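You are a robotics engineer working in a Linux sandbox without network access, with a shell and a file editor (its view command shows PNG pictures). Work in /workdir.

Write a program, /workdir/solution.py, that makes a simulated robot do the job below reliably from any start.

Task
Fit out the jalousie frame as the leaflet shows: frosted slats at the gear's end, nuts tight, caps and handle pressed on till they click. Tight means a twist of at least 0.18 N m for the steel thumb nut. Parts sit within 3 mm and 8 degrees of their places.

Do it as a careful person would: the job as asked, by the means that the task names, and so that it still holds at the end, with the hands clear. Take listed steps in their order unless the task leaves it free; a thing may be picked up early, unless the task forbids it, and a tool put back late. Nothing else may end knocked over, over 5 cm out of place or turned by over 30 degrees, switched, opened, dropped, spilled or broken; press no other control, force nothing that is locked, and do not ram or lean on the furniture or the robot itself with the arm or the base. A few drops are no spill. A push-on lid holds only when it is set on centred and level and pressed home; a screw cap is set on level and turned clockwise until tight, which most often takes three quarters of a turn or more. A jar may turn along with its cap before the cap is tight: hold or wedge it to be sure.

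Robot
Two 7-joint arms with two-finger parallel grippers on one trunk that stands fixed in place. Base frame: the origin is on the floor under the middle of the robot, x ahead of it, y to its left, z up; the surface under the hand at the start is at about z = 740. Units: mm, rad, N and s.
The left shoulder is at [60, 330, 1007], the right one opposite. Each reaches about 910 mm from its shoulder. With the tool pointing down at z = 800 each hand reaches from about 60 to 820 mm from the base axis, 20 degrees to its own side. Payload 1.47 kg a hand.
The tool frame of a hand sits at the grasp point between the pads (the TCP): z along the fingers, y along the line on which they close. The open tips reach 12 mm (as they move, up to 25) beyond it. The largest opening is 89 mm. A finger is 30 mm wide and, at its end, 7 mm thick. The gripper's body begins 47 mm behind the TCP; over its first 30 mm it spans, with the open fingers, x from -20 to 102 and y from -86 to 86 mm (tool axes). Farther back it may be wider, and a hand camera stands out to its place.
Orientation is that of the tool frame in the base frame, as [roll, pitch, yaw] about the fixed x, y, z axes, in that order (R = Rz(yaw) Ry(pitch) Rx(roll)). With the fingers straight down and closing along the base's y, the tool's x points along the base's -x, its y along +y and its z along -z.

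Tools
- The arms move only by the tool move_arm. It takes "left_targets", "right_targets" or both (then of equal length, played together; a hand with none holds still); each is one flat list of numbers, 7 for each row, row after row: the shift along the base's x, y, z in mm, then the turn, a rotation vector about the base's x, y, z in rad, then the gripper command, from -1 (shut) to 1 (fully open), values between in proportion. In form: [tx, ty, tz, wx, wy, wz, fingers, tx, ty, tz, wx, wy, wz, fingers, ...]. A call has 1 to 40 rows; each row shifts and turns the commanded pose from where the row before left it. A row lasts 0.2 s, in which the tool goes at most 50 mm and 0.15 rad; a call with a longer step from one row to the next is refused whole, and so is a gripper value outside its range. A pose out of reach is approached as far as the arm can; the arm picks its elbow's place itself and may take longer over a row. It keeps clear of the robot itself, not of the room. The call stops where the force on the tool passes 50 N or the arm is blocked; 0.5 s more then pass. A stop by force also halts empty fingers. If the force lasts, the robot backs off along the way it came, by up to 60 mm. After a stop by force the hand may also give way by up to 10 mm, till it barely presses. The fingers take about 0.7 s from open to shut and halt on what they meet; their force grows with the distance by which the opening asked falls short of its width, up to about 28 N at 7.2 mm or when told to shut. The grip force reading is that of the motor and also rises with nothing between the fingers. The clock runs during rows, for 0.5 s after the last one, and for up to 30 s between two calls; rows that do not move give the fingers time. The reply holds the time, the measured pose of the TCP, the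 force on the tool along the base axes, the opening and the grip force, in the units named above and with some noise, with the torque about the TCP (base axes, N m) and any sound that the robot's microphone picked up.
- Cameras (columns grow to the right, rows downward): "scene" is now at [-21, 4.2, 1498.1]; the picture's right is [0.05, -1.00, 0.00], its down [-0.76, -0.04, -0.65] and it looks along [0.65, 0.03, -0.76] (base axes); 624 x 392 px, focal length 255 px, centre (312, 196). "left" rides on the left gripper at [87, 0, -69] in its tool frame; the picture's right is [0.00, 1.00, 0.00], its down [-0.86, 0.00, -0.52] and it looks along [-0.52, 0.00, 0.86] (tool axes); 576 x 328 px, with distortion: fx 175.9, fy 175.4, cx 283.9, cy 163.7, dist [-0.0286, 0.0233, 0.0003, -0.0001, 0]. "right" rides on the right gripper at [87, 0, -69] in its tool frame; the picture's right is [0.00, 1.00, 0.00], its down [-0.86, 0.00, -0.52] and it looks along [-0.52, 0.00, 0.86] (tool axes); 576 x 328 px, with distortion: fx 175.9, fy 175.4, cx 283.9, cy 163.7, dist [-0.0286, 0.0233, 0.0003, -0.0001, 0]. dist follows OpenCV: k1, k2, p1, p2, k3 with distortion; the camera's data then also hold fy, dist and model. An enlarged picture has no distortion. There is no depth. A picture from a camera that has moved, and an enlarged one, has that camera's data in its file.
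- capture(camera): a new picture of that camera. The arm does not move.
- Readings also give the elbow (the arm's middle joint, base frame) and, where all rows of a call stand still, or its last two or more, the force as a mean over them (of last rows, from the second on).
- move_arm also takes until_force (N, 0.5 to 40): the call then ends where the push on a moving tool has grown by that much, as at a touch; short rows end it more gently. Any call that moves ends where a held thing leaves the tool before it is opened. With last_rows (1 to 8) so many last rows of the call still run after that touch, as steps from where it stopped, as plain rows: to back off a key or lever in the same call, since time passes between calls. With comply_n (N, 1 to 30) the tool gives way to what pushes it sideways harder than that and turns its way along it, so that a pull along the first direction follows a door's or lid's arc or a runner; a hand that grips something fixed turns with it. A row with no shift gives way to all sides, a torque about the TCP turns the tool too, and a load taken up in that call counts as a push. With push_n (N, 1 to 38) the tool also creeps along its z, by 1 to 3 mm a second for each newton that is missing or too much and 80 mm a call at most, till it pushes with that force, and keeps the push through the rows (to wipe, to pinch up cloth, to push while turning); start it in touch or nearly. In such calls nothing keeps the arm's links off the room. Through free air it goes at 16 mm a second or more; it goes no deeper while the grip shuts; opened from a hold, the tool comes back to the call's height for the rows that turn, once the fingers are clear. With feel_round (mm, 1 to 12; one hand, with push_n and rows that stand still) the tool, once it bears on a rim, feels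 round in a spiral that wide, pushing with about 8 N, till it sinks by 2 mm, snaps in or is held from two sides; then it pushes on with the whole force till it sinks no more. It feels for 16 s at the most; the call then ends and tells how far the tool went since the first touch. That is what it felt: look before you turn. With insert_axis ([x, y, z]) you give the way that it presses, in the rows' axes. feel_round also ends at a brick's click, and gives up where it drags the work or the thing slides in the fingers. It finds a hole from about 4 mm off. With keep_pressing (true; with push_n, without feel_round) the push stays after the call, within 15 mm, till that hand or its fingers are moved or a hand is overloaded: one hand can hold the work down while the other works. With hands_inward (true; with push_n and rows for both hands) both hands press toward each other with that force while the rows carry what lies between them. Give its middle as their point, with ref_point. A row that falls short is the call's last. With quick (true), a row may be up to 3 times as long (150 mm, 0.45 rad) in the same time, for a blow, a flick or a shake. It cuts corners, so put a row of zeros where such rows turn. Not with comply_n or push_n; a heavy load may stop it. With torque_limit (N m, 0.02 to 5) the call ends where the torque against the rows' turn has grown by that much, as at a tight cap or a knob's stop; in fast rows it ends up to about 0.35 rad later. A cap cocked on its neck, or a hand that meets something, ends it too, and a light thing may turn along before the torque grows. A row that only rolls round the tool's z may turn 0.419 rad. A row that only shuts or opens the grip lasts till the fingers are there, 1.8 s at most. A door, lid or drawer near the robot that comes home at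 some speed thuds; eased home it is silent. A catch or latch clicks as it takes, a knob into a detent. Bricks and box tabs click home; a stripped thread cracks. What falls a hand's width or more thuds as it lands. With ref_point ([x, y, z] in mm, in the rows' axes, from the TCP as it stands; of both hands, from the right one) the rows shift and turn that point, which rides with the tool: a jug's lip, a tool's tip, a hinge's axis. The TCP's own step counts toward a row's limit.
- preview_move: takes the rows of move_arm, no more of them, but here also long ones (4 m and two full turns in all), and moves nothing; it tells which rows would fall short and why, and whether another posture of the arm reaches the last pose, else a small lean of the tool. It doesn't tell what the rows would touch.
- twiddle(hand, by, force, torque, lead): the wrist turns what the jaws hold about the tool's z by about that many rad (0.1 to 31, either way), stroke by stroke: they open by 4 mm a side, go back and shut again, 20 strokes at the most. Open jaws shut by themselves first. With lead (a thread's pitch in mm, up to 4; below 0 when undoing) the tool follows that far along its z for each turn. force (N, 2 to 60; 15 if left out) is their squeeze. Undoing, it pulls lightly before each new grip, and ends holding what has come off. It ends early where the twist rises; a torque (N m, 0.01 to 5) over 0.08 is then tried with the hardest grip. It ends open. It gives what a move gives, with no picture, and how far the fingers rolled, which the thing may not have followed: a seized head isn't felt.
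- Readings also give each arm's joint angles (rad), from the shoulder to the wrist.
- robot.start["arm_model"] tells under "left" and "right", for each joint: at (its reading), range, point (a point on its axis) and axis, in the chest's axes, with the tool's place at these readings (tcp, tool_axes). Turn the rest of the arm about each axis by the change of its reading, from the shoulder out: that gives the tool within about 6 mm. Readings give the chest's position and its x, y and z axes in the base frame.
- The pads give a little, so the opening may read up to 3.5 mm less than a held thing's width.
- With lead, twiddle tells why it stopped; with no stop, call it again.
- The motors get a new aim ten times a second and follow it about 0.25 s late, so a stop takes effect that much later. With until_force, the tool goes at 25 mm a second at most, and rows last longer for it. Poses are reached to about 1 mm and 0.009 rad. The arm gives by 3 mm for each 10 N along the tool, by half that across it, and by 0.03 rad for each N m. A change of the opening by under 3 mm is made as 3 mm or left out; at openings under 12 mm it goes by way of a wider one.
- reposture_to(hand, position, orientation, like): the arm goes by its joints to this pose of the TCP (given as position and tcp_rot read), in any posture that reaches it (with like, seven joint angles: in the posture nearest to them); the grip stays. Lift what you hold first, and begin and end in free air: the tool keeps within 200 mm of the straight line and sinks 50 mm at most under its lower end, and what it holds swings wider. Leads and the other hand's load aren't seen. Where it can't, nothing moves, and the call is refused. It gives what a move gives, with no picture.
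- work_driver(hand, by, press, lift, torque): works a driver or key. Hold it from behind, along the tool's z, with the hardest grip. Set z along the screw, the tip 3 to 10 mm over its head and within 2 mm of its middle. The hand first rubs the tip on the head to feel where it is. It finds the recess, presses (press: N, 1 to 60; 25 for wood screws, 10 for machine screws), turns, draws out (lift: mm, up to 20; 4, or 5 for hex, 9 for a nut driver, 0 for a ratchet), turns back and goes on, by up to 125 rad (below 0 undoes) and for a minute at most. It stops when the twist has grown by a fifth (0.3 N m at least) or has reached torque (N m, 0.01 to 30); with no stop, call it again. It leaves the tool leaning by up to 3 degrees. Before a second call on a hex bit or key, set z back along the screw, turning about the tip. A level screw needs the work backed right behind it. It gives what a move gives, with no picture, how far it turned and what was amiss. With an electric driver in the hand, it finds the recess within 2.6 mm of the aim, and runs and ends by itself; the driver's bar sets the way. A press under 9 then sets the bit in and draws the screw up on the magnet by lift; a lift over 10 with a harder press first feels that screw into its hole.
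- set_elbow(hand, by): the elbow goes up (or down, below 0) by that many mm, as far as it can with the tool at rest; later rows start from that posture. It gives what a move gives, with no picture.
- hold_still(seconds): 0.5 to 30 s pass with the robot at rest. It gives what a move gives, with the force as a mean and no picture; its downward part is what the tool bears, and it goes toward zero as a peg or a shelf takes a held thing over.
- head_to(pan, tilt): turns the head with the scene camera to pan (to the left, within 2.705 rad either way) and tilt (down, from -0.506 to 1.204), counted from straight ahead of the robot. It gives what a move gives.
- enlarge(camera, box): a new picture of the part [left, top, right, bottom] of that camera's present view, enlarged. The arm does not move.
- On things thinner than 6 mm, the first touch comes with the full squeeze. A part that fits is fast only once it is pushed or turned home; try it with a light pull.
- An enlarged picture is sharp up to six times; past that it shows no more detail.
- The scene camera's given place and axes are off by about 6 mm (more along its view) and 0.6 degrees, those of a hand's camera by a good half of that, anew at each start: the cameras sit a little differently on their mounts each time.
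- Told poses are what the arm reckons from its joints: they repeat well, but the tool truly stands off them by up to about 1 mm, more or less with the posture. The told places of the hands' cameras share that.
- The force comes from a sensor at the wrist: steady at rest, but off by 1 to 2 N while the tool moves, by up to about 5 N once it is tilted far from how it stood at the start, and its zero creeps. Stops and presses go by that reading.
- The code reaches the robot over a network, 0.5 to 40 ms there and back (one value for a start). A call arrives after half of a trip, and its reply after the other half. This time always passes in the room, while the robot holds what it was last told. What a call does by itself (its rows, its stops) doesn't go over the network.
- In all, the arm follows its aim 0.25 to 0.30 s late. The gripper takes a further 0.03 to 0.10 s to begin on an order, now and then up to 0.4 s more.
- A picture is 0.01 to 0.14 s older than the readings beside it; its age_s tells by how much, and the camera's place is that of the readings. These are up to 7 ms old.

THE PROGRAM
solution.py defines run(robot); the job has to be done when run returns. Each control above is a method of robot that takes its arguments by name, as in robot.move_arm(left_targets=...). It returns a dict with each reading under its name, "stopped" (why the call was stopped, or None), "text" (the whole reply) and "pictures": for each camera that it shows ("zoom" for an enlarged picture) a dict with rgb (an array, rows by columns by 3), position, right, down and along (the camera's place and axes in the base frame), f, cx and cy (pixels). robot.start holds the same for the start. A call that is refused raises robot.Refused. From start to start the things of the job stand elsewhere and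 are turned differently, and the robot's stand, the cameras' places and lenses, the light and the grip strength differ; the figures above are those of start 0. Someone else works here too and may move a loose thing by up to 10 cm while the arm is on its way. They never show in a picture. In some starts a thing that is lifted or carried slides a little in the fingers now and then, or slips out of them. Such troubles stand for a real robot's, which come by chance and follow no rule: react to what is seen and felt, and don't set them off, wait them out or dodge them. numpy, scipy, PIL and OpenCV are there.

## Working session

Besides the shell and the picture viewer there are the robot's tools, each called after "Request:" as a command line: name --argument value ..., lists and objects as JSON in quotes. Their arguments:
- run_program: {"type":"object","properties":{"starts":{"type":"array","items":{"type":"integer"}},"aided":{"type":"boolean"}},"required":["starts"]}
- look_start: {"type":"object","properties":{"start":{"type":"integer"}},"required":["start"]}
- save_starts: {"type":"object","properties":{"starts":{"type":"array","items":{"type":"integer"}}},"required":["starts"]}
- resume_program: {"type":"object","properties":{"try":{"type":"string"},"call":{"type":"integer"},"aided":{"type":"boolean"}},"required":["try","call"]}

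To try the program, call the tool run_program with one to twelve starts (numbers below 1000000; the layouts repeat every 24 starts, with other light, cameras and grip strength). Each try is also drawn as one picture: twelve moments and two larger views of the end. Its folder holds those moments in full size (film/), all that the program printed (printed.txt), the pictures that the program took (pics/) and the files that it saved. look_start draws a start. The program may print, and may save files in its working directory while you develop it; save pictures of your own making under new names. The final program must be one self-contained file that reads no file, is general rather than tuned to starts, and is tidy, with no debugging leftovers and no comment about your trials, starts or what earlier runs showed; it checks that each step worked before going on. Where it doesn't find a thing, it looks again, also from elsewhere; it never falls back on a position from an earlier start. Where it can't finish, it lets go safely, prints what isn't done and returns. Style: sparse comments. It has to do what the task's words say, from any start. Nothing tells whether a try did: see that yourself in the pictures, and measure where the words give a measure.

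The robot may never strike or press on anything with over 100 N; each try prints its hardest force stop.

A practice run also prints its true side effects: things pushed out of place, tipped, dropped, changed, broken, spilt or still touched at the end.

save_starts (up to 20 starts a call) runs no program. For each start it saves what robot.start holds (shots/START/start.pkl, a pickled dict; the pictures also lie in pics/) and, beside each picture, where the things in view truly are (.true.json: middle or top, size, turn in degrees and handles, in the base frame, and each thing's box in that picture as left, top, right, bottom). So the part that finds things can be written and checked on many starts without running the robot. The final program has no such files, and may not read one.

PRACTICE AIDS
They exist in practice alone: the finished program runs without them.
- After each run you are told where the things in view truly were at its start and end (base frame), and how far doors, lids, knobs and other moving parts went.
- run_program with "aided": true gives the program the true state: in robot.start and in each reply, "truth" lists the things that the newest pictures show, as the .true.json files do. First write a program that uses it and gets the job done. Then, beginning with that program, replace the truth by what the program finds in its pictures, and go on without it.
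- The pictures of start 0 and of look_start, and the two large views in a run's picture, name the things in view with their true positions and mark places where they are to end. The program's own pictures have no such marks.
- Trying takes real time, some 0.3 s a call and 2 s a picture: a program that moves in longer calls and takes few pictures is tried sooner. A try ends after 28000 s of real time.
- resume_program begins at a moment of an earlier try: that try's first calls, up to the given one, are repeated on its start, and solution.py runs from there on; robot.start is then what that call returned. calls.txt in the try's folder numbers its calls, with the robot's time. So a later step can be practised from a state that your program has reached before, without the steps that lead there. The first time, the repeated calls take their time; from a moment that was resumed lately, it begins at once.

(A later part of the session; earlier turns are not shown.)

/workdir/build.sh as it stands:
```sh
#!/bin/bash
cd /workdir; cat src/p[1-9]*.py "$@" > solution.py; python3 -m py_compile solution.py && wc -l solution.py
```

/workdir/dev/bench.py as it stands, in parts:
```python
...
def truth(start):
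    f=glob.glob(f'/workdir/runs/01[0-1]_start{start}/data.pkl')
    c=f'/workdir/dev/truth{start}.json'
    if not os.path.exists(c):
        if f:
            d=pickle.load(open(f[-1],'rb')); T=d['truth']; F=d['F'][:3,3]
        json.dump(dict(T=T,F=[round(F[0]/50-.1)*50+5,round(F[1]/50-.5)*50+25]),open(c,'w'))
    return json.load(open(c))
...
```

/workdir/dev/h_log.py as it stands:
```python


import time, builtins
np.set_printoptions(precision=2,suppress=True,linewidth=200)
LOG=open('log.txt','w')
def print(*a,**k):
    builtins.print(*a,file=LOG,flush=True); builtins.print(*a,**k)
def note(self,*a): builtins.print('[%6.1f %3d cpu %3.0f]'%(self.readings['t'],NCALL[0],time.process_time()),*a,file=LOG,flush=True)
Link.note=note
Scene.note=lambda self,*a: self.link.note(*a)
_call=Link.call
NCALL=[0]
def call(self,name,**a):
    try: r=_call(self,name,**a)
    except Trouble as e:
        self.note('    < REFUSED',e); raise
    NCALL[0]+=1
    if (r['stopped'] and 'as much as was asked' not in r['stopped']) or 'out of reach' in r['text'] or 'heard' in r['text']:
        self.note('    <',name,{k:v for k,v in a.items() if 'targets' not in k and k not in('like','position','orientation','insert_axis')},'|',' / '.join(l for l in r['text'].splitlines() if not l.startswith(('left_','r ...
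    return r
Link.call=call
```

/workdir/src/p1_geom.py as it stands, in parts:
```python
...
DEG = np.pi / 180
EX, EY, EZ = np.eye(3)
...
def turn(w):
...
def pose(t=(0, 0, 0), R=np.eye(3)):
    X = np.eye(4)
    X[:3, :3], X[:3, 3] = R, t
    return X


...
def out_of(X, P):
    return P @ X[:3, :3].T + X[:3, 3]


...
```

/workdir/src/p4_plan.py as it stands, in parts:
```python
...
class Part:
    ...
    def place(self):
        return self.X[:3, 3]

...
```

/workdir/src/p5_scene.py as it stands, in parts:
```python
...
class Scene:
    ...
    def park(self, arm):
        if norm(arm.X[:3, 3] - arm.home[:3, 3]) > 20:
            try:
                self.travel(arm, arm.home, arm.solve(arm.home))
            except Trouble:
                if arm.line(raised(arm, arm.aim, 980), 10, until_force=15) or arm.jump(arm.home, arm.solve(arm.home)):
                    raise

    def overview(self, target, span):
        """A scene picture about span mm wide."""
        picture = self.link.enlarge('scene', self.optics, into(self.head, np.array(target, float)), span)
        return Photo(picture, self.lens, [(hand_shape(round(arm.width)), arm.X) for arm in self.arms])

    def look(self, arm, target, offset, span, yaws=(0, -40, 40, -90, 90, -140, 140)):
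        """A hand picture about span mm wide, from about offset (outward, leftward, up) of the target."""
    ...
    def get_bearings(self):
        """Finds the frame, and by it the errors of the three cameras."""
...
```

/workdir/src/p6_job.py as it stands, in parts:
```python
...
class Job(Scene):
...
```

```bash
cd /workdir && cat runs/018_start0/log.txt | cut -c1-170; cat runs/018_start16/log.txt | cut -c1-170
```

```text
[  35.3  19 cpu   2] calibrate left 0.7299543014056695 [653.55  74.15 739.85] [ 0.92 -4.57 -5.68 -0.    0.    0.  ] [160. 152. 138.]
[  64.4  35 cpu   3] calibrate right 0.7283900881179034 [654.5   75.13 739.88] [ 2.06  1.18 -1.8   0.   -0.   -0.  ] [155. 145. 131.]
[  68.8  49 cpu  12] fixture rack 0.58 [647.35 440.24 739.97] -1.5302026817761938
[  68.8  49 cpu  14]   identify slat 0.57 0.57 [572.17 436.94 789.5 ] 0 False False
[  68.8  49 cpu  16]   identify slat 0.58 0.58 [633.98 448.02 777.5 ] 0 True False
[  68.8  49 cpu  18]   identify slat 0.61 0.61 [683.91 430.24 777.5 ] 0 False False
[  68.8  49 cpu  20]   identify slat 0.58 0.58 [721.94 424.58 789.5 ] 0 True False
[  68.8  49 cpu  23] fixture board 0.85 [ 630.71 -264.24  740.01] 4.334704195158262
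[  68.8  49 cpu  31]   identify bar 0.51 0.11 [ 608.32 -175.04  744.52] 0 False False
[  68.8  49 cpu  32]   identify bar 0.75 0.75 [ 635.24 -241.03  753.2 ] 0 False False
[  68.8  49 cpu  34]   identify bar 0.67 0.67 [ 631.24 -188.72  753.2 ] 0 False False
[  68.8  49 cpu  37]   identify housing 0.15 0.15 [621.21 305.05 753.5 ] 0 False False
[  68.8  49 cpu  38]   identify nut 0.36 0.36 [655.44 331.45 752.6 ] 90 False False
[  68.8  49 cpu  39]   identify handle 0.19 0.19 [593.08 313.96 748.  ] 93 False False
[  68.8  49 cpu  39]   identify cap 0.64 0.64 [ 651.07 -464.64  749.  ] 0 False False
[  68.8  49 cpu  40]   identify housing 0.11 0.11 [ 677.72 -490.9   753.5 ] 0 False True
[  68.8  49 cpu  40]   identify handle 0.24 0.24 [ 651.57 -464.99  749.66] 115 False True
[  68.8  49 cpu  41]   identify nut 0.61 0.61 [ 598.08 -292.16  764.7 ] 0 False False
[  68.8  49 cpu  41]   identify cap 0.58 0.58 [ 513.4  -298.47  757.7 ] 0 False False
[  68.8  49 cpu  42]   identify housing 0.11 0.11 [ 494.76 -300.39  762.2 ] 6 False True
[  68.8  49 cpu  43]   identify nut 0.2 0.2 [ 550.35 -302.93  761.31] 92 False False
[  68.8  49 cpu  44]   identify handle 0.11 0.09 [ 510.01 -302.58  748.  ] 92 False True
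[  68.8  49 cpu  44]   identify cap 0.63 0.63 [ 487.51 -452.03  749.  ] 0 False False
[  68.8  49 cpu  45]   identify housing 0.14 0.14 [ 515.52 -475.53  753.5 ] 0 False True
[  68.8  49 cpu  45]   identify handle 0.23 0.23 [ 496.78 -459.48  756.05] 13 False False
[  68.8  49 cpu  46]   identify housing 0.07 0.07 [658.81 307.05 753.5 ] 0 False True
[  68.8  49 cpu  47]   identify nut 0.49 0.49 [666.02 313.27 752.6 ] 90 False False
[  68.8  49 cpu  47]   identify handle 0.36 0.36 [664.49 300.43 747.95] 91 False True
[  68.8  49 cpu  48]   identify cap 0.56 0.56 [ 554.04 -294.7   757.7 ] 180 False False
[  68.8  49 cpu  48]   identify housing 0.04 0.04 [ 551.7  -304.48  762.2 ] 0 False True
[  68.8  49 cpu  49]   identify handle 0.07 0.07 [ 546.83 -292.05  756.7 ] 92 False True
[  68.8  49 cpu  50]   identify housing 0.17 0.17 [638.01 287.27 753.5 ] 0 False False
[  68.8  49 cpu  50]   identify handle 0.16 0.06 [575.34 336.84 748.  ] 92 False False
[  68.8  49 cpu  51]   identify housing 0.58 0.58 [ 789.86 -236.35  762.14] 8 False False
[  68.8  49 cpu  52]   identify handle 0.34 0.34 [ 800.17 -238.88  747.94] 87 False True
[  68.8  49 cpu  53]   identify handle 0.15 0.15 [ 703.14 -338.37  764.7 ] 0 False False
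[  68.8  49 cpu  53]   identify handle 0.36 0.36 [730.47 600.   748.  ] 90 False False
[  68.8  49 cpu  54]   identify spindle 0.57 0.57 [ 726.16 -411.39  768.  ] 0 False False
[  68.8  49 cpu  54]   identify handle 0.3 0.3 [ 730.71 -422.25  747.93] 88 False False
[  68.8  49 cpu  55]   identify handle 0.36 0.36 [730.53 600.05 747.97] 90 False False
[  68.8  49 cpu  56]   identify handle 0.46 0.46 [ 893.86 -311.37  749.68] 118 False False
[  68.8  49 cpu  56] survey 
      slat 0.57 [572.17 436.94 789.5 ] t0  
      slat 0.58 [721.94 424.58 789.5 ] t0 F 
      bar 0.75 [ 635.24 -241.03  753.2 ] t0  
      bar 0.67 [ 631.24 -188.72  753.2 ] t0  
      cap 0.64 [ 651.07 -464.64  749.  ] t0  
      nut 0.61 [ 598.08 -292.16  764.7 ] t0  
      cap 0.58 [ 513.4  -298.47  757.7 ] t0  
      cap 0.63 [ 487.51 -452.03  749.  ] t0  
      nut 0.49 [666.02 313.27 752.6 ] t90  
      cap 0.56 [ 554.04 -294.7   757.7 ] t180  
      housing 0.58 [ 789.86 -236.35  762.14] t8  
      spindle 0.57 [ 726.16 -411.39  768.  ] t0  
      handle 0.46 [ 893.86 -311.37  749.68] t118 
[ 102.6  52 cpu  57] fixture rack 0.33 [647.97 441.56 740.02] -1.2308335920424434
[ 102.6  52 cpu  58]   identify slat 0.84 0.84 [622.01 449.43 789.5 ] 0 True False
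[ 102.6  52 cpu  60]   identify slat 0.7 0.7 [671.28 417.26 789.5 ] 0 True False
[ 102.6  52 cpu  61]   identify nut 0.65 0.58 [552.29 183.94 751.56] 82 False False
[ 102.6  52 cpu  61]   identify nut 0.49 0.49 [612.31 218.2  792.5 ] 90 False False
[ 102.6  52 cpu  62] end 
      slat 0.57 [572.17 436.94 789.5 ] t0  
      slat 0.58 [721.94 424.58 789.5 ] t0 F 
      bar 0.75 [ 635.24 -241.03  753.2 ] t0  
      bar 0.67 [ 631.24 -188.72  753.2 ] t0  
      cap 0.64 [ 651.07 -464.64  749.  ] t0  
      nut 0.61 [ 598.08 -292.16  764.7 ] t0  
      cap 0.58 [ 513.4  -298.47  757.7 ] t0  
      cap 0.63 [ 487.51 -452.03  749.  ] t0  
      cap 0.56 [ 554.04 -294.7   757.7 ] t180  
      housing 0.58 [ 789.86 -236.35  762.14] t8  
      spindle 0.57 [ 726.16 -411.39  768.  ] t0  
      handle 0.46 [ 893.86 -311.37  749.68] t118  
      slat 0.84 [622.01 449.43 789.5 ] t0 F 
      slat 0.70 [671.28 417.26 789.5 ] t0 F 
      nut 0.49 [612.31 218.2  792.5 ] t90 
[  36.3  19 cpu   2] calibrate left 0.6692496131163163 [654.79  75.81 739.98] [ 5.6 -3.  -0.6 -0.  -0.  -0. ] [204. 187. 170.]
[  65.5  35 cpu   3] calibrate right 0.6765719387357205 [654.56  75.22 740.  ] [ 1.06 -0.39 -0.91 -0.    0.01  0.01] [220. 199. 184.]
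[  69.9  49 cpu  11] fixture rack 0.46 [691.48 481.82 739.99] 31.55140261081195
[  69.9  49 cpu  13]   identify slat 0.61 0.61 [649.52 434.41 777.5 ] 0 True False
[  69.9  49 cpu  15]   identify slat 0.64 0.64 [676.31 458.58 789.5 ] 0 False False
[  69.9  49 cpu  17]   identify slat 0.67 0.67 [684.46 465.3  819.5 ] 0 True False
[  69.9  49 cpu  19]   identify slat 0.09 0.09 [721.25 495.41 819.5 ] 0 True False
[  69.9  49 cpu  23] fixture board 0.84 [ 685.21 -294.93  740.03] 0.06062765623974149
[  69.9  49 cpu  31]   identify bar 0.76 0.76 [ 692.65 -271.94  753.2 ] 0 False False
[  69.9  49 cpu  32]   identify bar 0.08 0.08 [ 707.51 -196.12  753.2 ] 0 False False
[  69.9  49 cpu  34]   identify bar 0.47 0.07 [ 689.87 -203.82  744.47] 0 False False
[  69.9  49 cpu  35]   identify bar 0.18 0.18 [614.56 379.97 744.5 ] 0 False False
[  69.9  49 cpu  36]   identify bar 0.35 0.09 [ 559.52 -300.64  744.52] 0 False False
[  69.9  49 cpu  37]   identify bar 0.12 0.12 [613.9  369.42 744.5 ] 0 False False
[  69.9  49 cpu  39]   identify bar 0.05 0.05 [ 642.82 -196.17  760.5 ] 0 False False
[  69.9  49 cpu  41]   identify bar 0.08 0.08 [ 701.1  -194.12  760.5 ] 0 False False
[  69.9  49 cpu  42]   identify bar 0.19 0.19 [ 543.75 -268.21  764.5 ] 0 False False
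[  69.9  49 cpu  43]   identify bar 0.07 0.07 [589.54 400.97 744.5 ] 0 False False
[  69.9  49 cpu  47]   identify housing 0.07 0.07 [ 791.29 -220.96  764.03] 10 False False
[  69.9  49 cpu  48]   identify nut 0.44 0.44 [ 755.66 -208.46  760.51] 105 False False
[  69.9  49 cpu  49]   identify handle 0.1 0.1 [ 791.72 -217.07  760.03] 9 False False
[  69.9  49 cpu  50]   identify housing 0.02 0.02 [741.1  304.74 753.5 ] 0 False False
[  69.9  49 cpu  50]   identify nut 0.43 0.43 [776.12 337.82 752.67] 89 False False
[  69.9  49 cpu  51]   identify handle 0.31 0.31 [747.28 282.39 748.  ] 92 False False
[  69.9  49 cpu  52]   identify housing 0.22 0.22 [866.23 357.65 753.5 ] 0 False False
[  69.9  49 cpu  53]   identify nut 0.43 0.43 [871.16 395.65 751.18] 89 False False
[  69.9  49 cpu  53]   identify handle 0.33 0.33 [896.75 371.79 748.01] 90 False False
[  69.9  49 cpu  54]   identify nut 0.64 0.64 [ 651.21 -320.49  764.7 ] 0 False False
[  69.9  49 cpu  54]   identify cap 0.67 0.67 [ 519.05 -380.46  749.  ] 0 False False
[  69.9  49 cpu  55]   identify housing 0.15 0.13 [ 554.38 -368.95  753.5 ] 0 False False
[  69.9  49 cpu  56]   identify nut 0.36 0.36 [ 554.89 -386.71  754.13] 62 False False
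[  69.9  49 cpu  57]   identify handle 0.32 0.32 [ 528.49 -368.43  756.02] 11 False False
[  69.9  49 cpu  57]   identify housing 0.21 0.21 [825.43 332.13 753.5 ] 0 False False
[  69.9  49 cpu  58]   identify nut 0.43 0.43 [776.25 337.87 752.66] 89 False False
[  69.9  49 cpu  59]   identify handle 0.31 0.31 [821.07 331.59 748.  ] 92 False False
[  69.9  49 cpu  60]   identify housing 0.22 0.22 [867.09 357.99 753.5 ] 0 False True
[  69.9  49 cpu  60]   identify nut 0.43 0.43 [869.43 394.88 752.66] 89 False False
[  69.9  49 cpu  61]   identify handle 0.34 0.34 [825.96 333.58 748.  ] 92 False False
[  69.9  49 cpu  62]   identify housing 0.14 0.14 [ 632.   -493.63  753.5 ] 0 False False
[  69.9  49 cpu  62]   identify handle 0.49 0.49 [ 649.61 -497.9   747.99] 84 False False
[  69.9  49 cpu  63]   identify housing 0.29 0.29 [637.92 323.6  753.54] 5 False False
[  69.9  49 cpu  63]   identify nut 0.24 0.24 [681.09 281.92 756.  ] 175 False False
[  69.9  49 cpu  64]   identify cap 0.63 0.63 [ 601.58 -334.84  757.7 ] 180 False False
[  69.9  49 cpu  64]   identify housing 0.04 0.04 [ 558.   -365.07  762.21] 5 False False
[  69.9  49 cpu  65]   identify nut 0.2 0.2 [ 589.05 -328.2   764.7 ] 180 False True
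[  69.9  49 cpu  66]   identify cap 0.08 0.08 [ 685.15 -148.91  747.26] 78 False False
[  69.9  49 cpu  66]   identify housing 0.59 0.59 [ 730.47 -140.55  753.5 ] 0 False False
[  69.9  49 cpu  66]   identify cap 0.65 0.65 [ 449.15 -269.64  749.  ] 0 False False
[  69.9  49 cpu  67]   identify nut 0.28 0.28 [681.86 268.98 752.6 ] 90 False False
[  69.9  49 cpu  68]   identify nut 0.5 0.5 [558.21 476.46 752.6 ] 90 False False
[  69.9  49 cpu  69]   identify spindle 0.59 0.59 [697.46  20.66 768.  ] 0 False False
[  69.9  49 cpu  69]   identify cap 0.6 0.6 [ 617.03 -399.54  749.  ] 0 False False
[  69.9  49 cpu  69] survey 
      slat 0.61 [649.52 434.41 777.5 ] t0 F 
      slat 0.64 [676.31 458.58 789.5 ] t0  
      slat 0.67 [684.46 465.3  819.5 ] t0 F 
      bar 0.76 [ 692.65 -271.94  753.2 ] t0  
      nut 0.64 [ 651.21 -320.49  764.7 ] t0  
      cap 0.67 [ 519.05 -380.46  749.  ] t0  
      handle 0.49 [ 649.61 -497.9   747.99] t84  
      cap 0.63 [ 601.58 -334.84  757.7 ] t180  
      housing 0.59 [ 730.47 -140.55  753.5 ] t0  
      cap 0.65 [ 449.15 -269.64  749.  ] t0  
      nut 0.50 [558.21 476.46 752.6 ] t90  
      spindle 0.59 [697.46  20.66 768.  ] t0  
      cap 0.60 [ 617.03 -399.54  749.  ] t0 
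[ 103.3  52 cpu  70] fixture rack 0.15 [ 671.47 -302.74  740.  ] 81.68098084847365
[ 103.3  52 cpu  71]   identify slat 0.0 0.0 [627.61 442.6  789.57] 0 True False
[ 103.3  52 cpu  71]   identify slat 0.0 0.0 [712.83 494.93 789.47] 0 True False
[ 103.3  52 cpu  72]   identify slat 0.0 0.0 [755.44 521.09 789.42] 0 True False
[ 103.3  52 cpu  74]   identify bar 0.78 0.38 [ 670.33 -203.57  744.52] 1 False False
[ 103.3  52 cpu  75]   identify bar 0.58 0.58 [525.24  32.86 773.7 ] 0 False False
[ 115.5  56 cpu  76] fixture rack 0.43 [719.61 439.78 740.  ] 31.37762208818067
[ 115.5  56 cpu  78]   identify slat 0.59 0.59 [630.22 442.75 789.5 ] 0 True False
[ 115.5  56 cpu  79]   identify slat 0.67 0.67 [715.39 494.5  789.5 ] 0 True False
[ 115.5  56 cpu  80]   identify slat 0.09 0.09 [731.17 487.42 819.5 ] 0 True False
[ 115.5  56 cpu  80] end 
      slat 0.61 [649.52 434.41 777.5 ] t0 F 
      slat 0.64 [676.31 458.58 789.5 ] t0  
      slat 0.67 [684.46 465.3  819.5 ] t0 F 
      bar 0.76 [ 692.65 -271.94  753.2 ] t0  
      nut 0.64 [ 651.21 -320.49  764.7 ] t0  
      cap 0.67 [ 519.05 -380.46  749.  ] t0  
      handle 0.49 [ 649.61 -497.9   747.99] t84  
      cap 0.63 [ 601.58 -334.84  757.7 ] t180  
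      housing 0.59 [ 730.47 -140.55  753.5 ] t0  
      cap 0.65 [ 449.15 -269.64  749.  ] t0  
      nut 0.50 [558.21 476.46 752.6 ] t90  
      spindle 0.59 [697.46  20.66 768.  ] t0  
      cap 0.60 [ 617.03 -399.54  749.  ] t0  
      bar 0.58 [525.24  32.86 773.7 ] t0  
      slat 0.67 [715.39 494.5  789.5 ] t0 F
```

```bash
cd /workdir && cat > dev/h_rec.py <<'E'

import pickle, glob, json
NAMES={'worm spindle':'spindle','gear housing':'housing','keeper cap':'cap','steel thumb nut':'nut','tee handle':'handle','link bar':'bar','frosted glass slat':'slat','green glass slat':'slat'}
def run(robot):
    job=Job(robot); data=[]; truth={}; tag=['bearings']
    raw=job.link.enlarge
    def enl(camera,optics,q,span):
        p=raw(camera,optics,q,span)
        for t in job.link.readings.get('truth',[]): truth[(t['name'],tuple(t['centre']))]=t
        pp=dict(p); pp['rgb']=cv2.imencode('.png',p['rgb'])[1]
        data.append(dict(pic=pp,cam=camera,tag=tag[0],hands={a.side:(a.X,round(a.width)) for a in job.arms}))
        return p
    job.link.enlarge=enl
    job.get_bearings()
    tag[0]='tile'
    for arm in job.arms: job.park(arm)
    for x in (-290, -20, 240):
        for y in (-520, -190, 150, 480): job.overview(out_of(job.frame, np.array([x, y, 0])), 520)
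    for t in list(truth.values()):
        k=NAMES.get(t['name']); c=np.array(t['centre'],float); R=turn((t['yaw']+90)*DEG*EZ)
        if k: job.parts.append(Part(k,pose(c+[0,0,.5*(k=='slat')],R@turn(t['tilt']*DEG*EX)),1,'frosted' in t['name']))
    arm=job.left
    for part in [p for p in job.parts if p.kind=='slat']:
        tag[0]=('slat',tuple(part.place),part.frosted)
        side=110 if part.place[1] < arm.shoulder[1] else -110
        for offset in ((-10,0,230),(-50,side,220)): job.look(arm,part.place,offset,430)
    if int(robot.start['pictures']['scene']['rgb'].sum())%3==0:
        for y in (480,160,-160,-480):
            for x in (-280,-40,200):
                spot=out_of(job.frame,np.array([x,y,0])); tag[0]=('sweep',tuple(spot))
                try: job.look(job.left if spot[1] > 0 else job.right, spot, (-20, 0, 380), 620)
                except Trouble as e: print(e,spot)
    pickle.dump(dict(data=data,truth=list(truth.values()),fix={k:v[1] for k,v in job.fixtures.items()},
        lens={k:(l.error,l.grey) for k,l in(('scene',job.lens),('left',job.left.lens),('right',job.right.lens))}),open('data.pkl','wb'))
E
./build.sh dev/h_log.py dev/h_rec.py
```

```text
1748 solution.py
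```

Request:
run_program --starts '[24,27,28,29,31,34,36,37,39,40,41,43]' --aided true

```text
start 24: the program ran to its end; ended at 95 s after 73 calls; force stops 0; side effects: none; picture: runs/019_start24/film.png
truly, at the start (base frame, mm): frosted glass slat middle [623.0, 419.0, 789.0], turned -92.0 degrees; frosted glass slat middle [723.0, 416.0, 789.0], turned -92.0 degrees; green glass slat middle [573.0, 420.0, 789.0], turned -92.0 degrees; green glass slat middle [673.0, 418.0, 789.0], turned -92.0 degrees; link bar middle [625.0, -187.0, 760.0], turned -86.0 degrees; link bar middle [629.0, -239.0, 760.0], turned -86.0 degrees; worm spindle middle [726.0, -412.0, 768.0], turned -57.0 degrees; gear housing middle [794.0, -238.0, 758.0], turned -139.0 degrees; keeper cap middle [555.0, -296.0, 758.0], turned -86.0 degrees; keeper cap middle [513.0, -299.0, 758.0], turned -86.0 degrees; keeper cap middle [651.0, -465.0, 749.0], turned 167.0 degrees; keeper cap middle [487.0, -453.0, 749.0], turned -136.0 degrees; steel thumb nut middle [598.0, -293.0, 765.0], turned -86.0 degrees; steel thumb nut middle [695.0, -326.0, 760.0], turned -20.0 degrees; tee handle middle [894.0, -311.0, 750.0], turned 169.0 degrees; fittings board middle [631.0, -265.0, 751.0], turned -86.0 degrees
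truly, at the end (base frame, mm): frosted glass slat middle [623.0, 419.0, 789.0], turned -92.0 degrees; frosted glass slat middle [723.0, 416.0, 789.0], turned -92.0 degrees; green glass slat middle [573.0, 420.0, 789.0], turned -92.0 degrees; green glass slat middle [673.0, 418.0, 789.0], turned -92.0 degrees; link bar middle [625.0, -187.0, 760.0], turned -86.0 degrees; link bar middle [629.0, -239.0, 760.0], turned -86.0 degrees; worm spindle middle [726.0, -412.0, 768.0], turned -57.0 degrees; gear housing middle [794.0, -238.0, 758.0], turned -139.0 degrees; keeper cap middle [555.0, -296.0, 758.0], turned -86.0 degrees; keeper cap middle [513.0, -299.0, 758.0], turned -86.0 degrees; keeper cap middle [651.0, -465.0, 749.0], turned 167.0 degrees; keeper cap middle [487.0, -453.0, 749.0], turned -136.0 degrees; steel thumb nut middle [598.0, -293.0, 765.0], turned -86.0 degrees; steel thumb nut middle [695.0, -326.0, 760.0], turned -20.0 degrees; tee handle middle [894.0, -311.0, 750.0], turned 169.0 degrees; slat holder middle [648.0, 418.0, 761.0], turned -92.0 degrees

start 27: the program ran to its end; ended at 94 s after 73 calls; force stops 0; side effects: none; picture: runs/019_start27/film.png
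truly, at the start (base frame, mm): frosted glass slat middle [631.0, 320.0, 789.0], turned -100.0 degrees; frosted glass slat middle [730.0, 302.0, 789.0], turned -100.0 degrees; green glass slat middle [582.0, 329.0, 789.0], turned -100.0 degrees; green glass slat middle [680.0, 311.0, 789.0], turned -100.0 degrees; link bar middle [705.0, -308.0, 760.0], turned -86.0 degrees; link bar middle [709.0, -360.0, 760.0], turned -86.0 degrees; worm spindle middle [715.0, -210.0, 768.0], turned -96.0 degrees; gear housing middle [849.0, -586.0, 753.0], turned 136.0 degrees; keeper cap middle [638.0, -430.0, 758.0], turned 138.0 degrees; keeper cap middle [580.0, -363.0, 758.0], turned 108.0 degrees; keeper cap middle [638.0, -466.0, 758.0], turned -86.0 degrees; keeper cap middle [509.0, -405.0, 749.0], turned -142.0 degrees; steel thumb nut middle [707.0, -416.0, 760.0], turned -164.0 degrees; steel thumb nut middle [700.0, -575.0, 751.0], turned -1.0 degrees; tee handle middle [779.0, -454.0, 757.0], turned 140.0 degrees; slat holder middle [656.0, 315.0, 761.0], turned -100.0 degrees
truly, at the end (base frame, mm): frosted glass slat middle [631.0, 320.0, 789.0], turned -100.0 degrees; frosted glass slat middle [730.0, 302.0, 789.0], turned -100.0 degrees; green glass slat middle [582.0, 329.0, 789.0], turned -100.0 degrees; green glass slat middle [680.0, 311.0, 789.0], turned -100.0 degrees; link bar middle [705.0, -308.0, 760.0], turned -86.0 degrees; link bar middle [709.0, -360.0, 760.0], turned -86.0 degrees; worm spindle middle [715.0, -210.0, 768.0], turned -96.0 degrees; gear housing middle [849.0, -586.0, 753.0], turned 136.0 degrees; keeper cap middle [638.0, -430.0, 758.0], turned 138.0 degrees; keeper cap middle [580.0, -363.0, 758.0], turned 108.0 degrees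; keeper cap middle [638.0, -466.0, 758.0], turned -86.0 degrees; keeper cap middle [509.0, -405.0, 749.0], turned -142.0 degrees; steel thumb nut middle [707.0, -416.0, 760.0], turned -164.0 degrees; steel thumb nut middle [700.0, -575.0, 751.0], turned -1.0 degrees; tee handle middle [779.0, -454.0, 757.0], turned 140.0 degrees; slat holder middle [656.0, 315.0, 761.0], turned -100.0 degrees

start 28: the program ran to its end; ended at 95 s after 73 calls; force stops 0; side effects: none; picture: runs/019_start28/film.png
truly, at the start (base frame, mm): frosted glass slat middle [635.0, 335.0, 789.0], turned -80.0 degrees; frosted glass slat middle [734.0, 352.0, 789.0], turned -80.0 degrees; green glass slat middle [586.0, 327.0, 789.0], turned -80.0 degrees; green glass slat middle [685.0, 344.0, 789.0], turned -80.0 degrees; link bar middle [685.0, -322.0, 760.0], turned -86.0 degrees; link bar middle [685.0, -369.0, 760.0], turned -90.0 degrees; worm spindle middle [613.0, -284.0, 751.0], turned -2.0 degrees; gear housing middle [913.0, -404.0, 753.0], turned -7.0 degrees; keeper cap middle [607.0, -420.0, 758.0], turned -90.0 degrees; keeper cap middle [490.0, -436.0, 749.0], turned -5.0 degrees; keeper cap middle [549.0, -526.0, 749.0], turned 102.0 degrees; keeper cap middle [427.0, -376.0, 749.0], turned 179.0 degrees; steel thumb nut middle [650.0, -420.0, 765.0], turned -90.0 degrees; steel thumb nut middle [641.0, -515.0, 751.0], turned -1.0 degrees; tee handle middle [677.0, -568.0, 750.0], turned 175.0 degrees; slat holder middle [660.0, 340.0, 761.0], turned -80.0 degrees
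truly, at the end (base frame, mm): frosted glass slat middle [635.0, 335.0, 789.0], turned -80.0 degrees; frosted glass slat middle [734.0, 352.0, 789.0], turned -80.0 degrees; green glass slat middle [586.0, 327.0, 789.0], turned -80.0 degrees; green glass slat middle [685.0, 344.0, 789.0], turned -80.0 degrees; link bar middle [685.0, -322.0, 760.0], turned -86.0 degrees; link bar middle [685.0, -369.0, 760.0], turned -90.0 degrees; worm spindle middle [613.0, -284.0, 751.0], turned -2.0 degrees; gear housing middle [913.0, -404.0, 753.0], turned -7.0 degrees; keeper cap middle [607.0, -420.0, 758.0], turned -90.0 degrees; keeper cap middle [490.0, -436.0, 749.0], turned -5.0 degrees; keeper cap middle [549.0, -526.0, 749.0], turned 102.0 degrees; keeper cap middle [427.0, -376.0, 749.0], turned 179.0 degrees; steel thumb nut middle [650.0, -420.0, 765.0], turned -90.0 degrees; steel thumb nut middle [641.0, -515.0, 751.0], turned -1.0 degrees; tee handle middle [677.0, -568.0, 750.0], turned 175.0 degrees; slat holder middle [660.0, 340.0, 761.0], turned -80.0 degrees

start 29: the program ran to its end; ended at 139 s after 110 calls; force stops 0; side effects: none; picture: runs/019_start29/film.png
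truly, at the start (base frame, mm): frosted glass slat middle [588.0, 405.0, 789.0], turned -77.0 degrees; frosted glass slat middle [686.0, 427.0, 789.0], turned -77.0 degrees; green glass slat middle [540.0, 394.0, 789.0], turned -77.0 degrees; green glass slat middle [637.0, 416.0, 789.0], turned -77.0 degrees; link bar middle [696.0, -233.0, 760.0], turned -89.0 degrees; link bar middle [697.0, -285.0, 760.0], turned -89.0 degrees; worm spindle middle [871.0, -402.0, 749.0], turned -89.0 degrees; gear housing middle [722.0, -145.0, 753.0], turned -121.0 degrees; keeper cap middle [608.0, -364.0, 758.0], turned 156.0 degrees; keeper cap middle [578.0, -338.0, 758.0], turned -89.0 degrees; keeper cap middle [539.0, -476.0, 749.0], turned 74.0 degrees; keeper cap middle [439.0, -370.0, 749.0], turned 28.0 degrees; steel thumb nut middle [660.0, -365.0, 760.0], turned 9.0 degrees; steel thumb nut middle [670.0, -457.0, 751.0], turned 23.0 degrees; tee handle middle [777.0, -395.0, 757.0], turned 98.0 degrees
truly, at the end (base frame, mm): frosted glass slat middle [588.0, 405.0, 789.0], turned -77.0 degrees; frosted glass slat middle [686.0, 427.0, 789.0], turned -77.0 degrees; green glass slat middle [540.0, 394.0, 789.0], turned -77.0 degrees; green glass slat middle [637.0, 416.0, 789.0], turned -77.0 degrees; link bar middle [696.0, -233.0, 760.0], turned -89.0 degrees; link bar middle [697.0, -285.0, 760.0], turned -89.0 degrees; worm spindle middle [871.0, -402.0, 749.0], turned -89.0 degrees; gear housing middle [722.0, -145.0, 753.0], turned -121.0 degrees; keeper cap middle [608.0, -364.0, 758.0], turned 156.0 degrees; keeper cap middle [578.0, -338.0, 758.0], turned -89.0 degrees; keeper cap middle [539.0, -476.0, 749.0], turned 74.0 degrees; keeper cap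 middle [439.0, -370.0, 749.0], turned 28.0 degrees; steel thumb nut middle [660.0, -365.0, 760.0], turned 9.0 degrees; steel thumb nut middle [670.0, -457.0, 751.0], turned 23.0 degrees; tee handle middle [777.0, -395.0, 757.0], turned 98.0 degrees; fittings board middle [697.0, -311.0, 751.0], turned -89.0 degrees

start 31: the program ran to its end; ended at 98 s after 73 calls; force stops 0; side effects: none; picture: runs/019_start31/film.png
truly, at the start (base frame, mm): frosted glass slat middle [731.0, 430.0, 789.0], turned -117.0 degrees; frosted glass slat middle [820.0, 385.0, 789.0], turned -117.0 degrees; green glass slat middle [686.0, 453.0, 789.0], turned -117.0 degrees; green glass slat middle [775.0, 408.0, 789.0], turned -117.0 degrees; link bar middle [685.0, -220.0, 760.0], turned -87.0 degrees; link bar middle [685.0, -269.0, 760.0], turned -90.0 degrees; worm spindle middle [582.0, -185.0, 751.0], turned -9.0 degrees; gear housing middle [926.0, -246.0, 753.0], turned 40.0 degrees; keeper cap middle [607.0, -320.0, 758.0], turned -90.0 degrees; keeper cap middle [408.0, -171.0, 749.0], turned 162.0 degrees; keeper cap middle [666.0, -460.0, 749.0], turned -104.0 degrees; keeper cap middle [437.0, -424.0, 749.0], turned 116.0 degrees; steel thumb nut middle [650.0, -320.0, 765.0], turned -90.0 degrees; steel thumb nut middle [683.0, -503.0, 751.0], turned 156.0 degrees; tee handle middle [767.0, -457.0, 750.0], turned -143.0 degrees
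truly, at the end (base frame, mm): frosted glass slat middle [731.0, 430.0, 789.0], turned -117.0 degrees; frosted glass slat middle [820.0, 385.0, 789.0], turned -117.0 degrees; green glass slat middle [686.0, 453.0, 789.0], turned -117.0 degrees; green glass slat middle [775.0, 408.0, 789.0], turned -117.0 degrees; link bar middle [685.0, -220.0, 760.0], turned -87.0 degrees; link bar middle [685.0, -269.0, 760.0], turned -90.0 degrees; worm spindle middle [582.0, -185.0, 751.0], turned -9.0 degrees; gear housing middle [926.0, -246.0, 753.0], turned 40.0 degrees; keeper cap middle [607.0, -320.0, 758.0], turned -90.0 degrees; keeper cap middle [408.0, -171.0, 749.0], turned 162.0 degrees; keeper cap middle [437.0, -424.0, 749.0], turned 116.0 degrees; steel thumb nut middle [650.0, -320.0, 765.0], turned -90.0 degrees; steel thumb nut middle [683.0, -503.0, 751.0], turned 156.0 degrees; tee handle middle [767.0, -457.0, 750.0], turned -143.0 degrees; slat holder middle [753.0, 419.0, 761.0], turned -117.0 degrees; jalousie leaflet middle [934.0, 34.0, 873.0], turned -90.0 degrees

start 34: the program ran to its end; ended at 139 s after 110 calls; force stops 0; side effects: none; picture: runs/019_start34/film.png
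truly, at the start (base frame, mm): frosted glass slat middle [573.0, 348.0, 789.0], turned -58.0 degrees; frosted glass slat middle [658.0, 401.0, 789.0], turned -58.0 degrees; green glass slat middle [531.0, 321.0, 789.0], turned -58.0 degrees; green glass slat middle [616.0, 374.0, 789.0], turned -58.0 degrees; link bar middle [707.0, -287.0, 760.0], turned -90.0 degrees; link bar middle [707.0, -339.0, 760.0], turned -90.0 degrees; worm spindle middle [435.0, -424.0, 768.0], turned -25.0 degrees; gear housing middle [697.0, -198.0, 753.0], turned -80.0 degrees; keeper cap middle [629.0, -390.0, 758.0], turned -90.0 degrees; keeper cap middle [446.0, -310.0, 749.0], turned -172.0 degrees; keeper cap middle [632.0, -457.0, 758.0], turned 52.0 degrees; keeper cap middle [465.0, -506.0, 749.0], turned -23.0 degrees; steel thumb nut middle [672.0, -390.0, 765.0], turned -90.0 degrees; steel thumb nut middle [610.0, -508.0, 751.0], turned 134.0 degrees; tee handle middle [743.0, -439.0, 765.0], turned 0.0 degrees
truly, at the end (base frame, mm): frosted glass slat middle [573.0, 348.0, 789.0], turned -58.0 degrees; frosted glass slat middle [658.0, 401.0, 789.0], turned -58.0 degrees; green glass slat middle [531.0, 321.0, 789.0], turned -58.0 degrees; green glass slat middle [616.0, 374.0, 789.0], turned -58.0 degrees; link bar middle [707.0, -287.0, 760.0], turned -90.0 degrees; link bar middle [707.0, -339.0, 760.0], turned -90.0 degrees; worm spindle middle [435.0, -424.0, 768.0], turned -25.0 degrees; gear housing middle [697.0, -198.0, 753.0], turned -80.0 degrees; keeper cap middle [629.0, -390.0, 758.0], turned -90.0 degrees; keeper cap middle [446.0, -310.0, 749.0], turned -172.0 degrees; keeper cap middle [632.0, -457.0, 758.0], turned 52.0 degrees; keeper cap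 middle [465.0, -506.0, 749.0], turned -23.0 degrees; steel thumb nut middle [672.0, -390.0, 765.0], turned -90.0 degrees; steel thumb nut middle [610.0, -508.0, 751.0], turned 134.0 degrees; tee handle middle [743.0, -439.0, 765.0], turned 0.0 degrees; fittings board middle [707.0, -365.0, 751.0], turned -90.0 degrees

start 36: the program ran to its end; ended at 97 s after 73 calls; force stops 0; side effects: none; picture: runs/019_start36/film.png
truly, at the start (base frame, mm): frosted glass slat middle [642.0, 426.0, 789.0], turned -76.0 degrees; frosted glass slat middle [739.0, 451.0, 789.0], turned -76.0 degrees; green glass slat middle [594.0, 413.0, 789.0], turned -76.0 degrees; green glass slat middle [691.0, 438.0, 789.0], turned -76.0 degrees; link bar middle [692.0, -196.0, 760.0], turned -92.0 degrees; link bar middle [690.0, -247.0, 760.0], turned -92.0 degrees; worm spindle middle [505.0, -205.0, 768.0], turned -63.0 degrees; gear housing middle [849.0, -360.0, 759.0], turned 63.0 degrees; keeper cap middle [418.0, -183.0, 749.0], turned 141.0 degrees; keeper cap middle [420.0, -231.0, 749.0], turned 40.0 degrees; keeper cap middle [603.0, -381.0, 747.0], turned -4.0 degrees; keeper cap middle [501.0, -283.0, 749.0], turned 163.0 degrees; steel thumb nut middle [654.0, -297.0, 765.0], turned -92.0 degrees; steel thumb nut middle [693.0, -452.0, 751.0], turned 26.0 degrees; tee handle middle [744.0, -360.0, 757.0], turned -152.0 degrees; fittings board middle [690.0, -273.0, 751.0], turned -92.0 degrees
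truly, at the end (base frame, mm): frosted glass slat middle [642.0, 426.0, 789.0], turned -76.0 degrees; frosted glass slat middle [739.0, 451.0, 789.0], turned -76.0 degrees; green glass slat middle [594.0, 413.0, 789.0], turned -76.0 degrees; green glass slat middle [691.0, 438.0, 789.0], turned -76.0 degrees; link bar middle [692.0, -196.0, 760.0], turned -92.0 degrees; link bar middle [690.0, -247.0, 760.0], turned -92.0 degrees; worm spindle middle [505.0, -205.0, 768.0], turned -63.0 degrees; gear housing middle [849.0, -360.0, 759.0], turned 63.0 degrees; keeper cap middle [418.0, -183.0, 749.0], turned 141.0 degrees; keeper cap middle [420.0, -231.0, 749.0], turned 40.0 degrees; keeper cap middle [603.0, -381.0, 747.0], turned -4.0 degrees; keeper cap middle [501.0, -283.0, 749.0], turned 163.0 degrees; steel thumb nut middle [654.0, -297.0, 765.0], turned -92.0 degrees; steel thumb nut middle [693.0, -452.0, 751.0], turned 26.0 degrees; tee handle middle [744.0, -360.0, 757.0], turned -152.0 degrees; slat holder middle [666.0, 432.0, 761.0], turned -76.0 degrees

start 37: the program ran to its end; ended at 90 s after 73 calls; force stops 0; side effects: none; picture: runs/019_start37/film.png
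truly, at the start (base frame, mm): frosted glass slat middle [708.0, 482.0, 789.0], turned -66.0 degrees; frosted glass slat middle [800.0, 523.0, 789.0], turned -66.0 degrees; green glass slat middle [663.0, 462.0, 789.0], turned -66.0 degrees; green glass slat middle [754.0, 503.0, 789.0], turned -66.0 degrees; link bar middle [735.0, -167.0, 760.0], turned -90.0 degrees; link bar middle [735.0, -219.0, 760.0], turned -90.0 degrees; worm spindle middle [762.0, -413.0, 768.0], turned -176.0 degrees; gear housing middle [810.0, -100.0, 753.0], turned -89.0 degrees; keeper cap middle [654.0, -285.0, 758.0], turned -18.0 degrees; keeper cap middle [577.0, -225.0, 749.0], turned -112.0 degrees; keeper cap middle [635.0, -433.0, 749.0], turned -24.0 degrees; keeper cap middle [543.0, -368.0, 749.0], turned -172.0 degrees; steel thumb nut middle [700.0, -270.0, 765.0], turned -90.0 degrees; steel thumb nut middle [685.0, -419.0, 751.0], turned -179.0 degrees; tee handle middle [741.0, -331.0, 757.0], turned 60.0 degrees
truly, at the end (base frame, mm): frosted glass slat middle [708.0, 482.0, 789.0], turned -66.0 degrees; frosted glass slat middle [800.0, 523.0, 789.0], turned -66.0 degrees; green glass slat middle [663.0, 462.0, 789.0], turned -66.0 degrees; green glass slat middle [754.0, 503.0, 789.0], turned -66.0 degrees; link bar middle [735.0, -167.0, 760.0], turned -90.0 degrees; link bar middle [735.0, -219.0, 760.0], turned -90.0 degrees; worm spindle middle [762.0, -413.0, 768.0], turned -176.0 degrees; gear housing middle [810.0, -100.0, 753.0], turned -89.0 degrees; keeper cap middle [654.0, -285.0, 758.0], turned -18.0 degrees; keeper cap middle [577.0, -225.0, 749.0], turned -112.0 degrees; keeper cap middle [635.0, -433.0, 749.0], turned -24.0 degrees; keeper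 cap middle [543.0, -368.0, 749.0], turned -172.0 degrees; steel thumb nut middle [700.0, -270.0, 765.0], turned -90.0 degrees; steel thumb nut middle [685.0, -419.0, 751.0], turned -179.0 degrees; tee handle middle [741.0, -331.0, 757.0], turned 60.0 degrees; slat holder middle [731.0, 493.0, 761.0], turned -66.0 degrees

start 39: the program ran to its end; ended at 96 s after 73 calls; force stops 0; side effects: none; picture: runs/019_start39/film.png
truly, at the start (base frame, mm): frosted glass slat middle [603.0, 482.0, 789.0], turned -97.0 degrees; frosted glass slat middle [702.0, 470.0, 789.0], turned -97.0 degrees; green glass slat middle [553.0, 488.0, 789.0], turned -97.0 degrees; green glass slat middle [652.0, 476.0, 789.0], turned -97.0 degrees; link bar middle [685.0, -167.0, 760.0], turned -90.0 degrees; link bar middle [685.0, -219.0, 760.0], turned -90.0 degrees; worm spindle middle [680.0, -74.0, 768.0], turned 157.0 degrees; gear housing middle [909.0, -195.0, 753.0], turned -164.0 degrees; keeper cap middle [607.0, -270.0, 758.0], turned -90.0 degrees; keeper cap middle [480.0, -233.0, 749.0], turned -74.0 degrees; keeper cap middle [566.0, -331.0, 758.0], turned -168.0 degrees; keeper cap middle [476.0, -287.0, 749.0], turned 53.0 degrees; steel thumb nut middle [650.0, -270.0, 765.0], turned -90.0 degrees; steel thumb nut middle [708.0, -345.0, 758.0], turned -83.0 degrees; tee handle middle [875.0, -333.0, 750.0], turned 132.0 degrees; fittings board middle [685.0, -245.0, 751.0], turned -90.0 degrees
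truly, at the end (base frame, mm): frosted glass slat middle [603.0, 482.0, 789.0], turned -97.0 degrees; frosted glass slat middle [702.0, 470.0, 789.0], turned -97.0 degrees; green glass slat middle [553.0, 488.0, 789.0], turned -97.0 degrees; green glass slat middle [652.0, 476.0, 789.0], turned -97.0 degrees; link bar middle [685.0, -167.0, 760.0], turned -90.0 degrees; link bar middle [685.0, -219.0, 760.0], turned -90.0 degrees; worm spindle middle [680.0, -74.0, 768.0], turned 157.0 degrees; gear housing middle [909.0, -195.0, 753.0], turned -164.0 degrees; keeper cap middle [607.0, -270.0, 758.0], turned -90.0 degrees; keeper cap middle [480.0, -233.0, 749.0], turned -74.0 degrees; keeper cap middle [566.0, -331.0, 758.0], turned -168.0 degrees; keeper cap middle [476.0, -287.0, 749.0], turned 53.0 degrees; steel thumb nut middle [650.0, -270.0, 765.0], turned -90.0 degrees; steel thumb nut middle [708.0, -345.0, 758.0], turned -83.0 degrees; tee handle middle [875.0, -333.0, 750.0], turned 132.0 degrees; slat holder middle [628.0, 479.0, 761.0], turned -97.0 degrees

start 40: the program ran to its end; ended at 97 s after 73 calls; force stops 0; side effects: none; picture: runs/019_start40/film.png
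truly, at the start (base frame, mm): frosted glass slat middle [656.0, 400.0, 789.0], turned -59.0 degrees; frosted glass slat middle [741.0, 452.0, 789.0], turned -59.0 degrees; green glass slat middle [613.0, 374.0, 789.0], turned -59.0 degrees; green glass slat middle [698.0, 426.0, 789.0], turned -59.0 degrees; link bar middle [685.0, -217.0, 760.0], turned -90.0 degrees; link bar middle [685.0, -269.0, 760.0], turned -90.0 degrees; worm spindle middle [698.0, 20.0, 768.0], turned 142.0 degrees; gear housing middle [730.0, -141.0, 753.0], turned -73.0 degrees; keeper cap middle [602.0, -335.0, 758.0], turned 7.0 degrees; keeper cap middle [448.0, -269.0, 749.0], turned 151.0 degrees; keeper cap middle [608.0, -394.0, 758.0], turned 149.0 degrees; keeper cap middle [518.0, -380.0, 749.0], turned -151.0 degrees; steel thumb nut middle [650.0, -320.0, 765.0], turned -90.0 degrees; steel thumb nut middle [587.0, -441.0, 751.0], turned 68.0 degrees; tee handle middle [649.0, -496.0, 750.0], turned -170.0 degrees; fittings board middle [685.0, -295.0, 751.0], turned -90.0 degrees
truly, at the end (base frame, mm): frosted glass slat middle [656.0, 400.0, 789.0], turned -59.0 degrees; frosted glass slat middle [741.0, 452.0, 789.0], turned -59.0 degrees; green glass slat middle [613.0, 374.0, 789.0], turned -59.0 degrees; green glass slat middle [698.0, 426.0, 789.0], turned -59.0 degrees; link bar middle [685.0, -217.0, 760.0], turned -90.0 degrees; link bar middle [685.0, -269.0, 760.0], turned -90.0 degrees; worm spindle middle [698.0, 20.0, 768.0], turned 142.0 degrees; gear housing middle [730.0, -141.0, 753.0], turned -73.0 degrees; keeper cap middle [602.0, -335.0, 758.0], turned 7.0 degrees; keeper cap middle [448.0, -269.0, 749.0], turned 151.0 degrees; keeper cap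 middle [608.0, -394.0, 758.0], turned 149.0 degrees; keeper cap middle [518.0, -380.0, 749.0], turned -151.0 degrees; steel thumb nut middle [650.0, -320.0, 765.0], turned -90.0 degrees; steel thumb nut middle [587.0, -441.0, 751.0], turned 68.0 degrees; tee handle middle [649.0, -496.0, 750.0], turned -170.0 degrees; slat holder middle [677.0, 413.0, 761.0], turned -59.0 degrees

start 41: the program ran to its end; ended at 131 s after 110 calls; force stops 0; side effects: none; picture: runs/019_start41/film.png
truly, at the start (base frame, mm): frosted glass slat middle [603.0, 509.0, 789.0], turned -117.0 degrees; frosted glass slat middle [691.0, 463.0, 789.0], turned -117.0 degrees; green glass slat middle [558.0, 532.0, 789.0], turned -117.0 degrees; green glass slat middle [647.0, 486.0, 789.0], turned -117.0 degrees; link bar middle [702.0, -105.0, 760.0], turned -90.0 degrees; link bar middle [702.0, -157.0, 760.0], turned -90.0 degrees; worm spindle middle [435.0, -237.0, 768.0], turned 124.0 degrees; gear housing middle [882.0, -361.0, 753.0], turned -123.0 degrees; keeper cap middle [623.0, -208.0, 758.0], turned -90.0 degrees; keeper cap middle [556.0, -181.0, 747.0], turned -96.0 degrees; keeper cap middle [504.0, -225.0, 749.0], turned -152.0 degrees; keeper cap middle [487.0, -359.0, 749.0], turned -13.0 degrees; steel thumb nut middle [666.0, -208.0, 765.0], turned -90.0 degrees; steel thumb nut middle [649.0, -335.0, 751.0], turned -154.0 degrees; tee handle middle [774.0, -223.0, 759.0], turned -165.0 degrees; fittings board middle [702.0, -183.0, 751.0], turned -90.0 degrees
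truly, at the end (base frame, mm): frosted glass slat middle [603.0, 509.0, 789.0], turned -117.0 degrees; frosted glass slat middle [691.0, 463.0, 789.0], turned -117.0 degrees; green glass slat middle [558.0, 532.0, 789.0], turned -117.0 degrees; green glass slat middle [647.0, 486.0, 789.0], turned -117.0 degrees; link bar middle [702.0, -105.0, 760.0], turned -90.0 degrees; link bar middle [702.0, -157.0, 760.0], turned -90.0 degrees; worm spindle middle [435.0, -237.0, 768.0], turned 124.0 degrees; gear housing middle [882.0, -361.0, 753.0], turned -123.0 degrees; keeper cap middle [623.0, -208.0, 758.0], turned -90.0 degrees; keeper cap middle [556.0, -181.0, 747.0], turned -96.0 degrees; keeper cap middle [504.0, -225.0, 749.0], turned -152.0 degrees; keeper cap middle [487.0, -359.0, 749.0], turned -13.0 degrees; steel thumb nut middle [666.0, -208.0, 765.0], turned -90.0 degrees; steel thumb nut middle [649.0, -335.0, 751.0], turned -154.0 degrees; tee handle middle [774.0, -223.0, 759.0], turned -165.0 degrees; fittings board middle [702.0, -183.0, 751.0], turned -90.0 degrees

start 43: the program ran to its end; ended at 92 s after 73 calls; force stops 0; side effects: none; picture: runs/019_start43/film.png
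truly, at the start (base frame, mm): frosted glass slat middle [597.0, 424.0, 789.0], turned -88.0 degrees; frosted glass slat middle [697.0, 428.0, 789.0], turned -88.0 degrees; green glass slat middle [547.0, 423.0, 789.0], turned -88.0 degrees; green glass slat middle [647.0, 426.0, 789.0], turned -88.0 degrees; link bar middle [730.0, -201.0, 760.0], turned -88.0 degrees; link bar middle [732.0, -253.0, 760.0], turned -88.0 degrees; worm spindle middle [647.0, -426.0, 768.0], turned 146.0 degrees; gear housing middle [434.0, -60.0, 753.0], turned -124.0 degrees; keeper cap middle [656.0, -307.0, 758.0], turned -88.0 degrees; keeper cap middle [565.0, -279.0, 749.0], turned -170.0 degrees; keeper cap middle [602.0, -333.0, 758.0], turned 50.0 degrees; keeper cap middle [474.0, -241.0, 749.0], turned 112.0 degrees; steel thumb nut middle [699.0, -305.0, 765.0], turned -88.0 degrees; steel thumb nut middle [701.0, -355.0, 765.0], turned -88.0 degrees; tee handle middle [757.0, -439.0, 750.0], turned 180.0 degrees; fittings board middle [733.0, -279.0, 751.0], turned -88.0 degrees
truly, at the end (base frame, mm): frosted glass slat middle [597.0, 424.0, 789.0], turned -88.0 degrees; frosted glass slat middle [697.0, 428.0, 789.0], turned -88.0 degrees; green glass slat middle [547.0, 423.0, 789.0], turned -88.0 degrees; green glass slat middle [647.0, 426.0, 789.0], turned -88.0 degrees; link bar middle [730.0, -201.0, 760.0], turned -88.0 degrees; link bar middle [732.0, -253.0, 760.0], turned -88.0 degrees; worm spindle middle [647.0, -426.0, 768.0], turned 146.0 degrees; gear housing middle [434.0, -60.0, 753.0], turned -124.0 degrees; keeper cap middle [656.0, -307.0, 758.0], turned -88.0 degrees; keeper cap middle [565.0, -279.0, 749.0], turned -170.0 degrees; keeper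 cap middle [602.0, -333.0, 758.0], turned 50.0 degrees; keeper cap middle [474.0, -241.0, 749.0], turned 112.0 degrees; steel thumb nut middle [699.0, -305.0, 765.0], turned -88.0 degrees; steel thumb nut middle [701.0, -355.0, 765.0], turned -88.0 degrees; tee handle middle [757.0, -439.0, 750.0], turned 180.0 degrees; slat holder middle [622.0, 425.0, 761.0], turned -88.0 degrees
```

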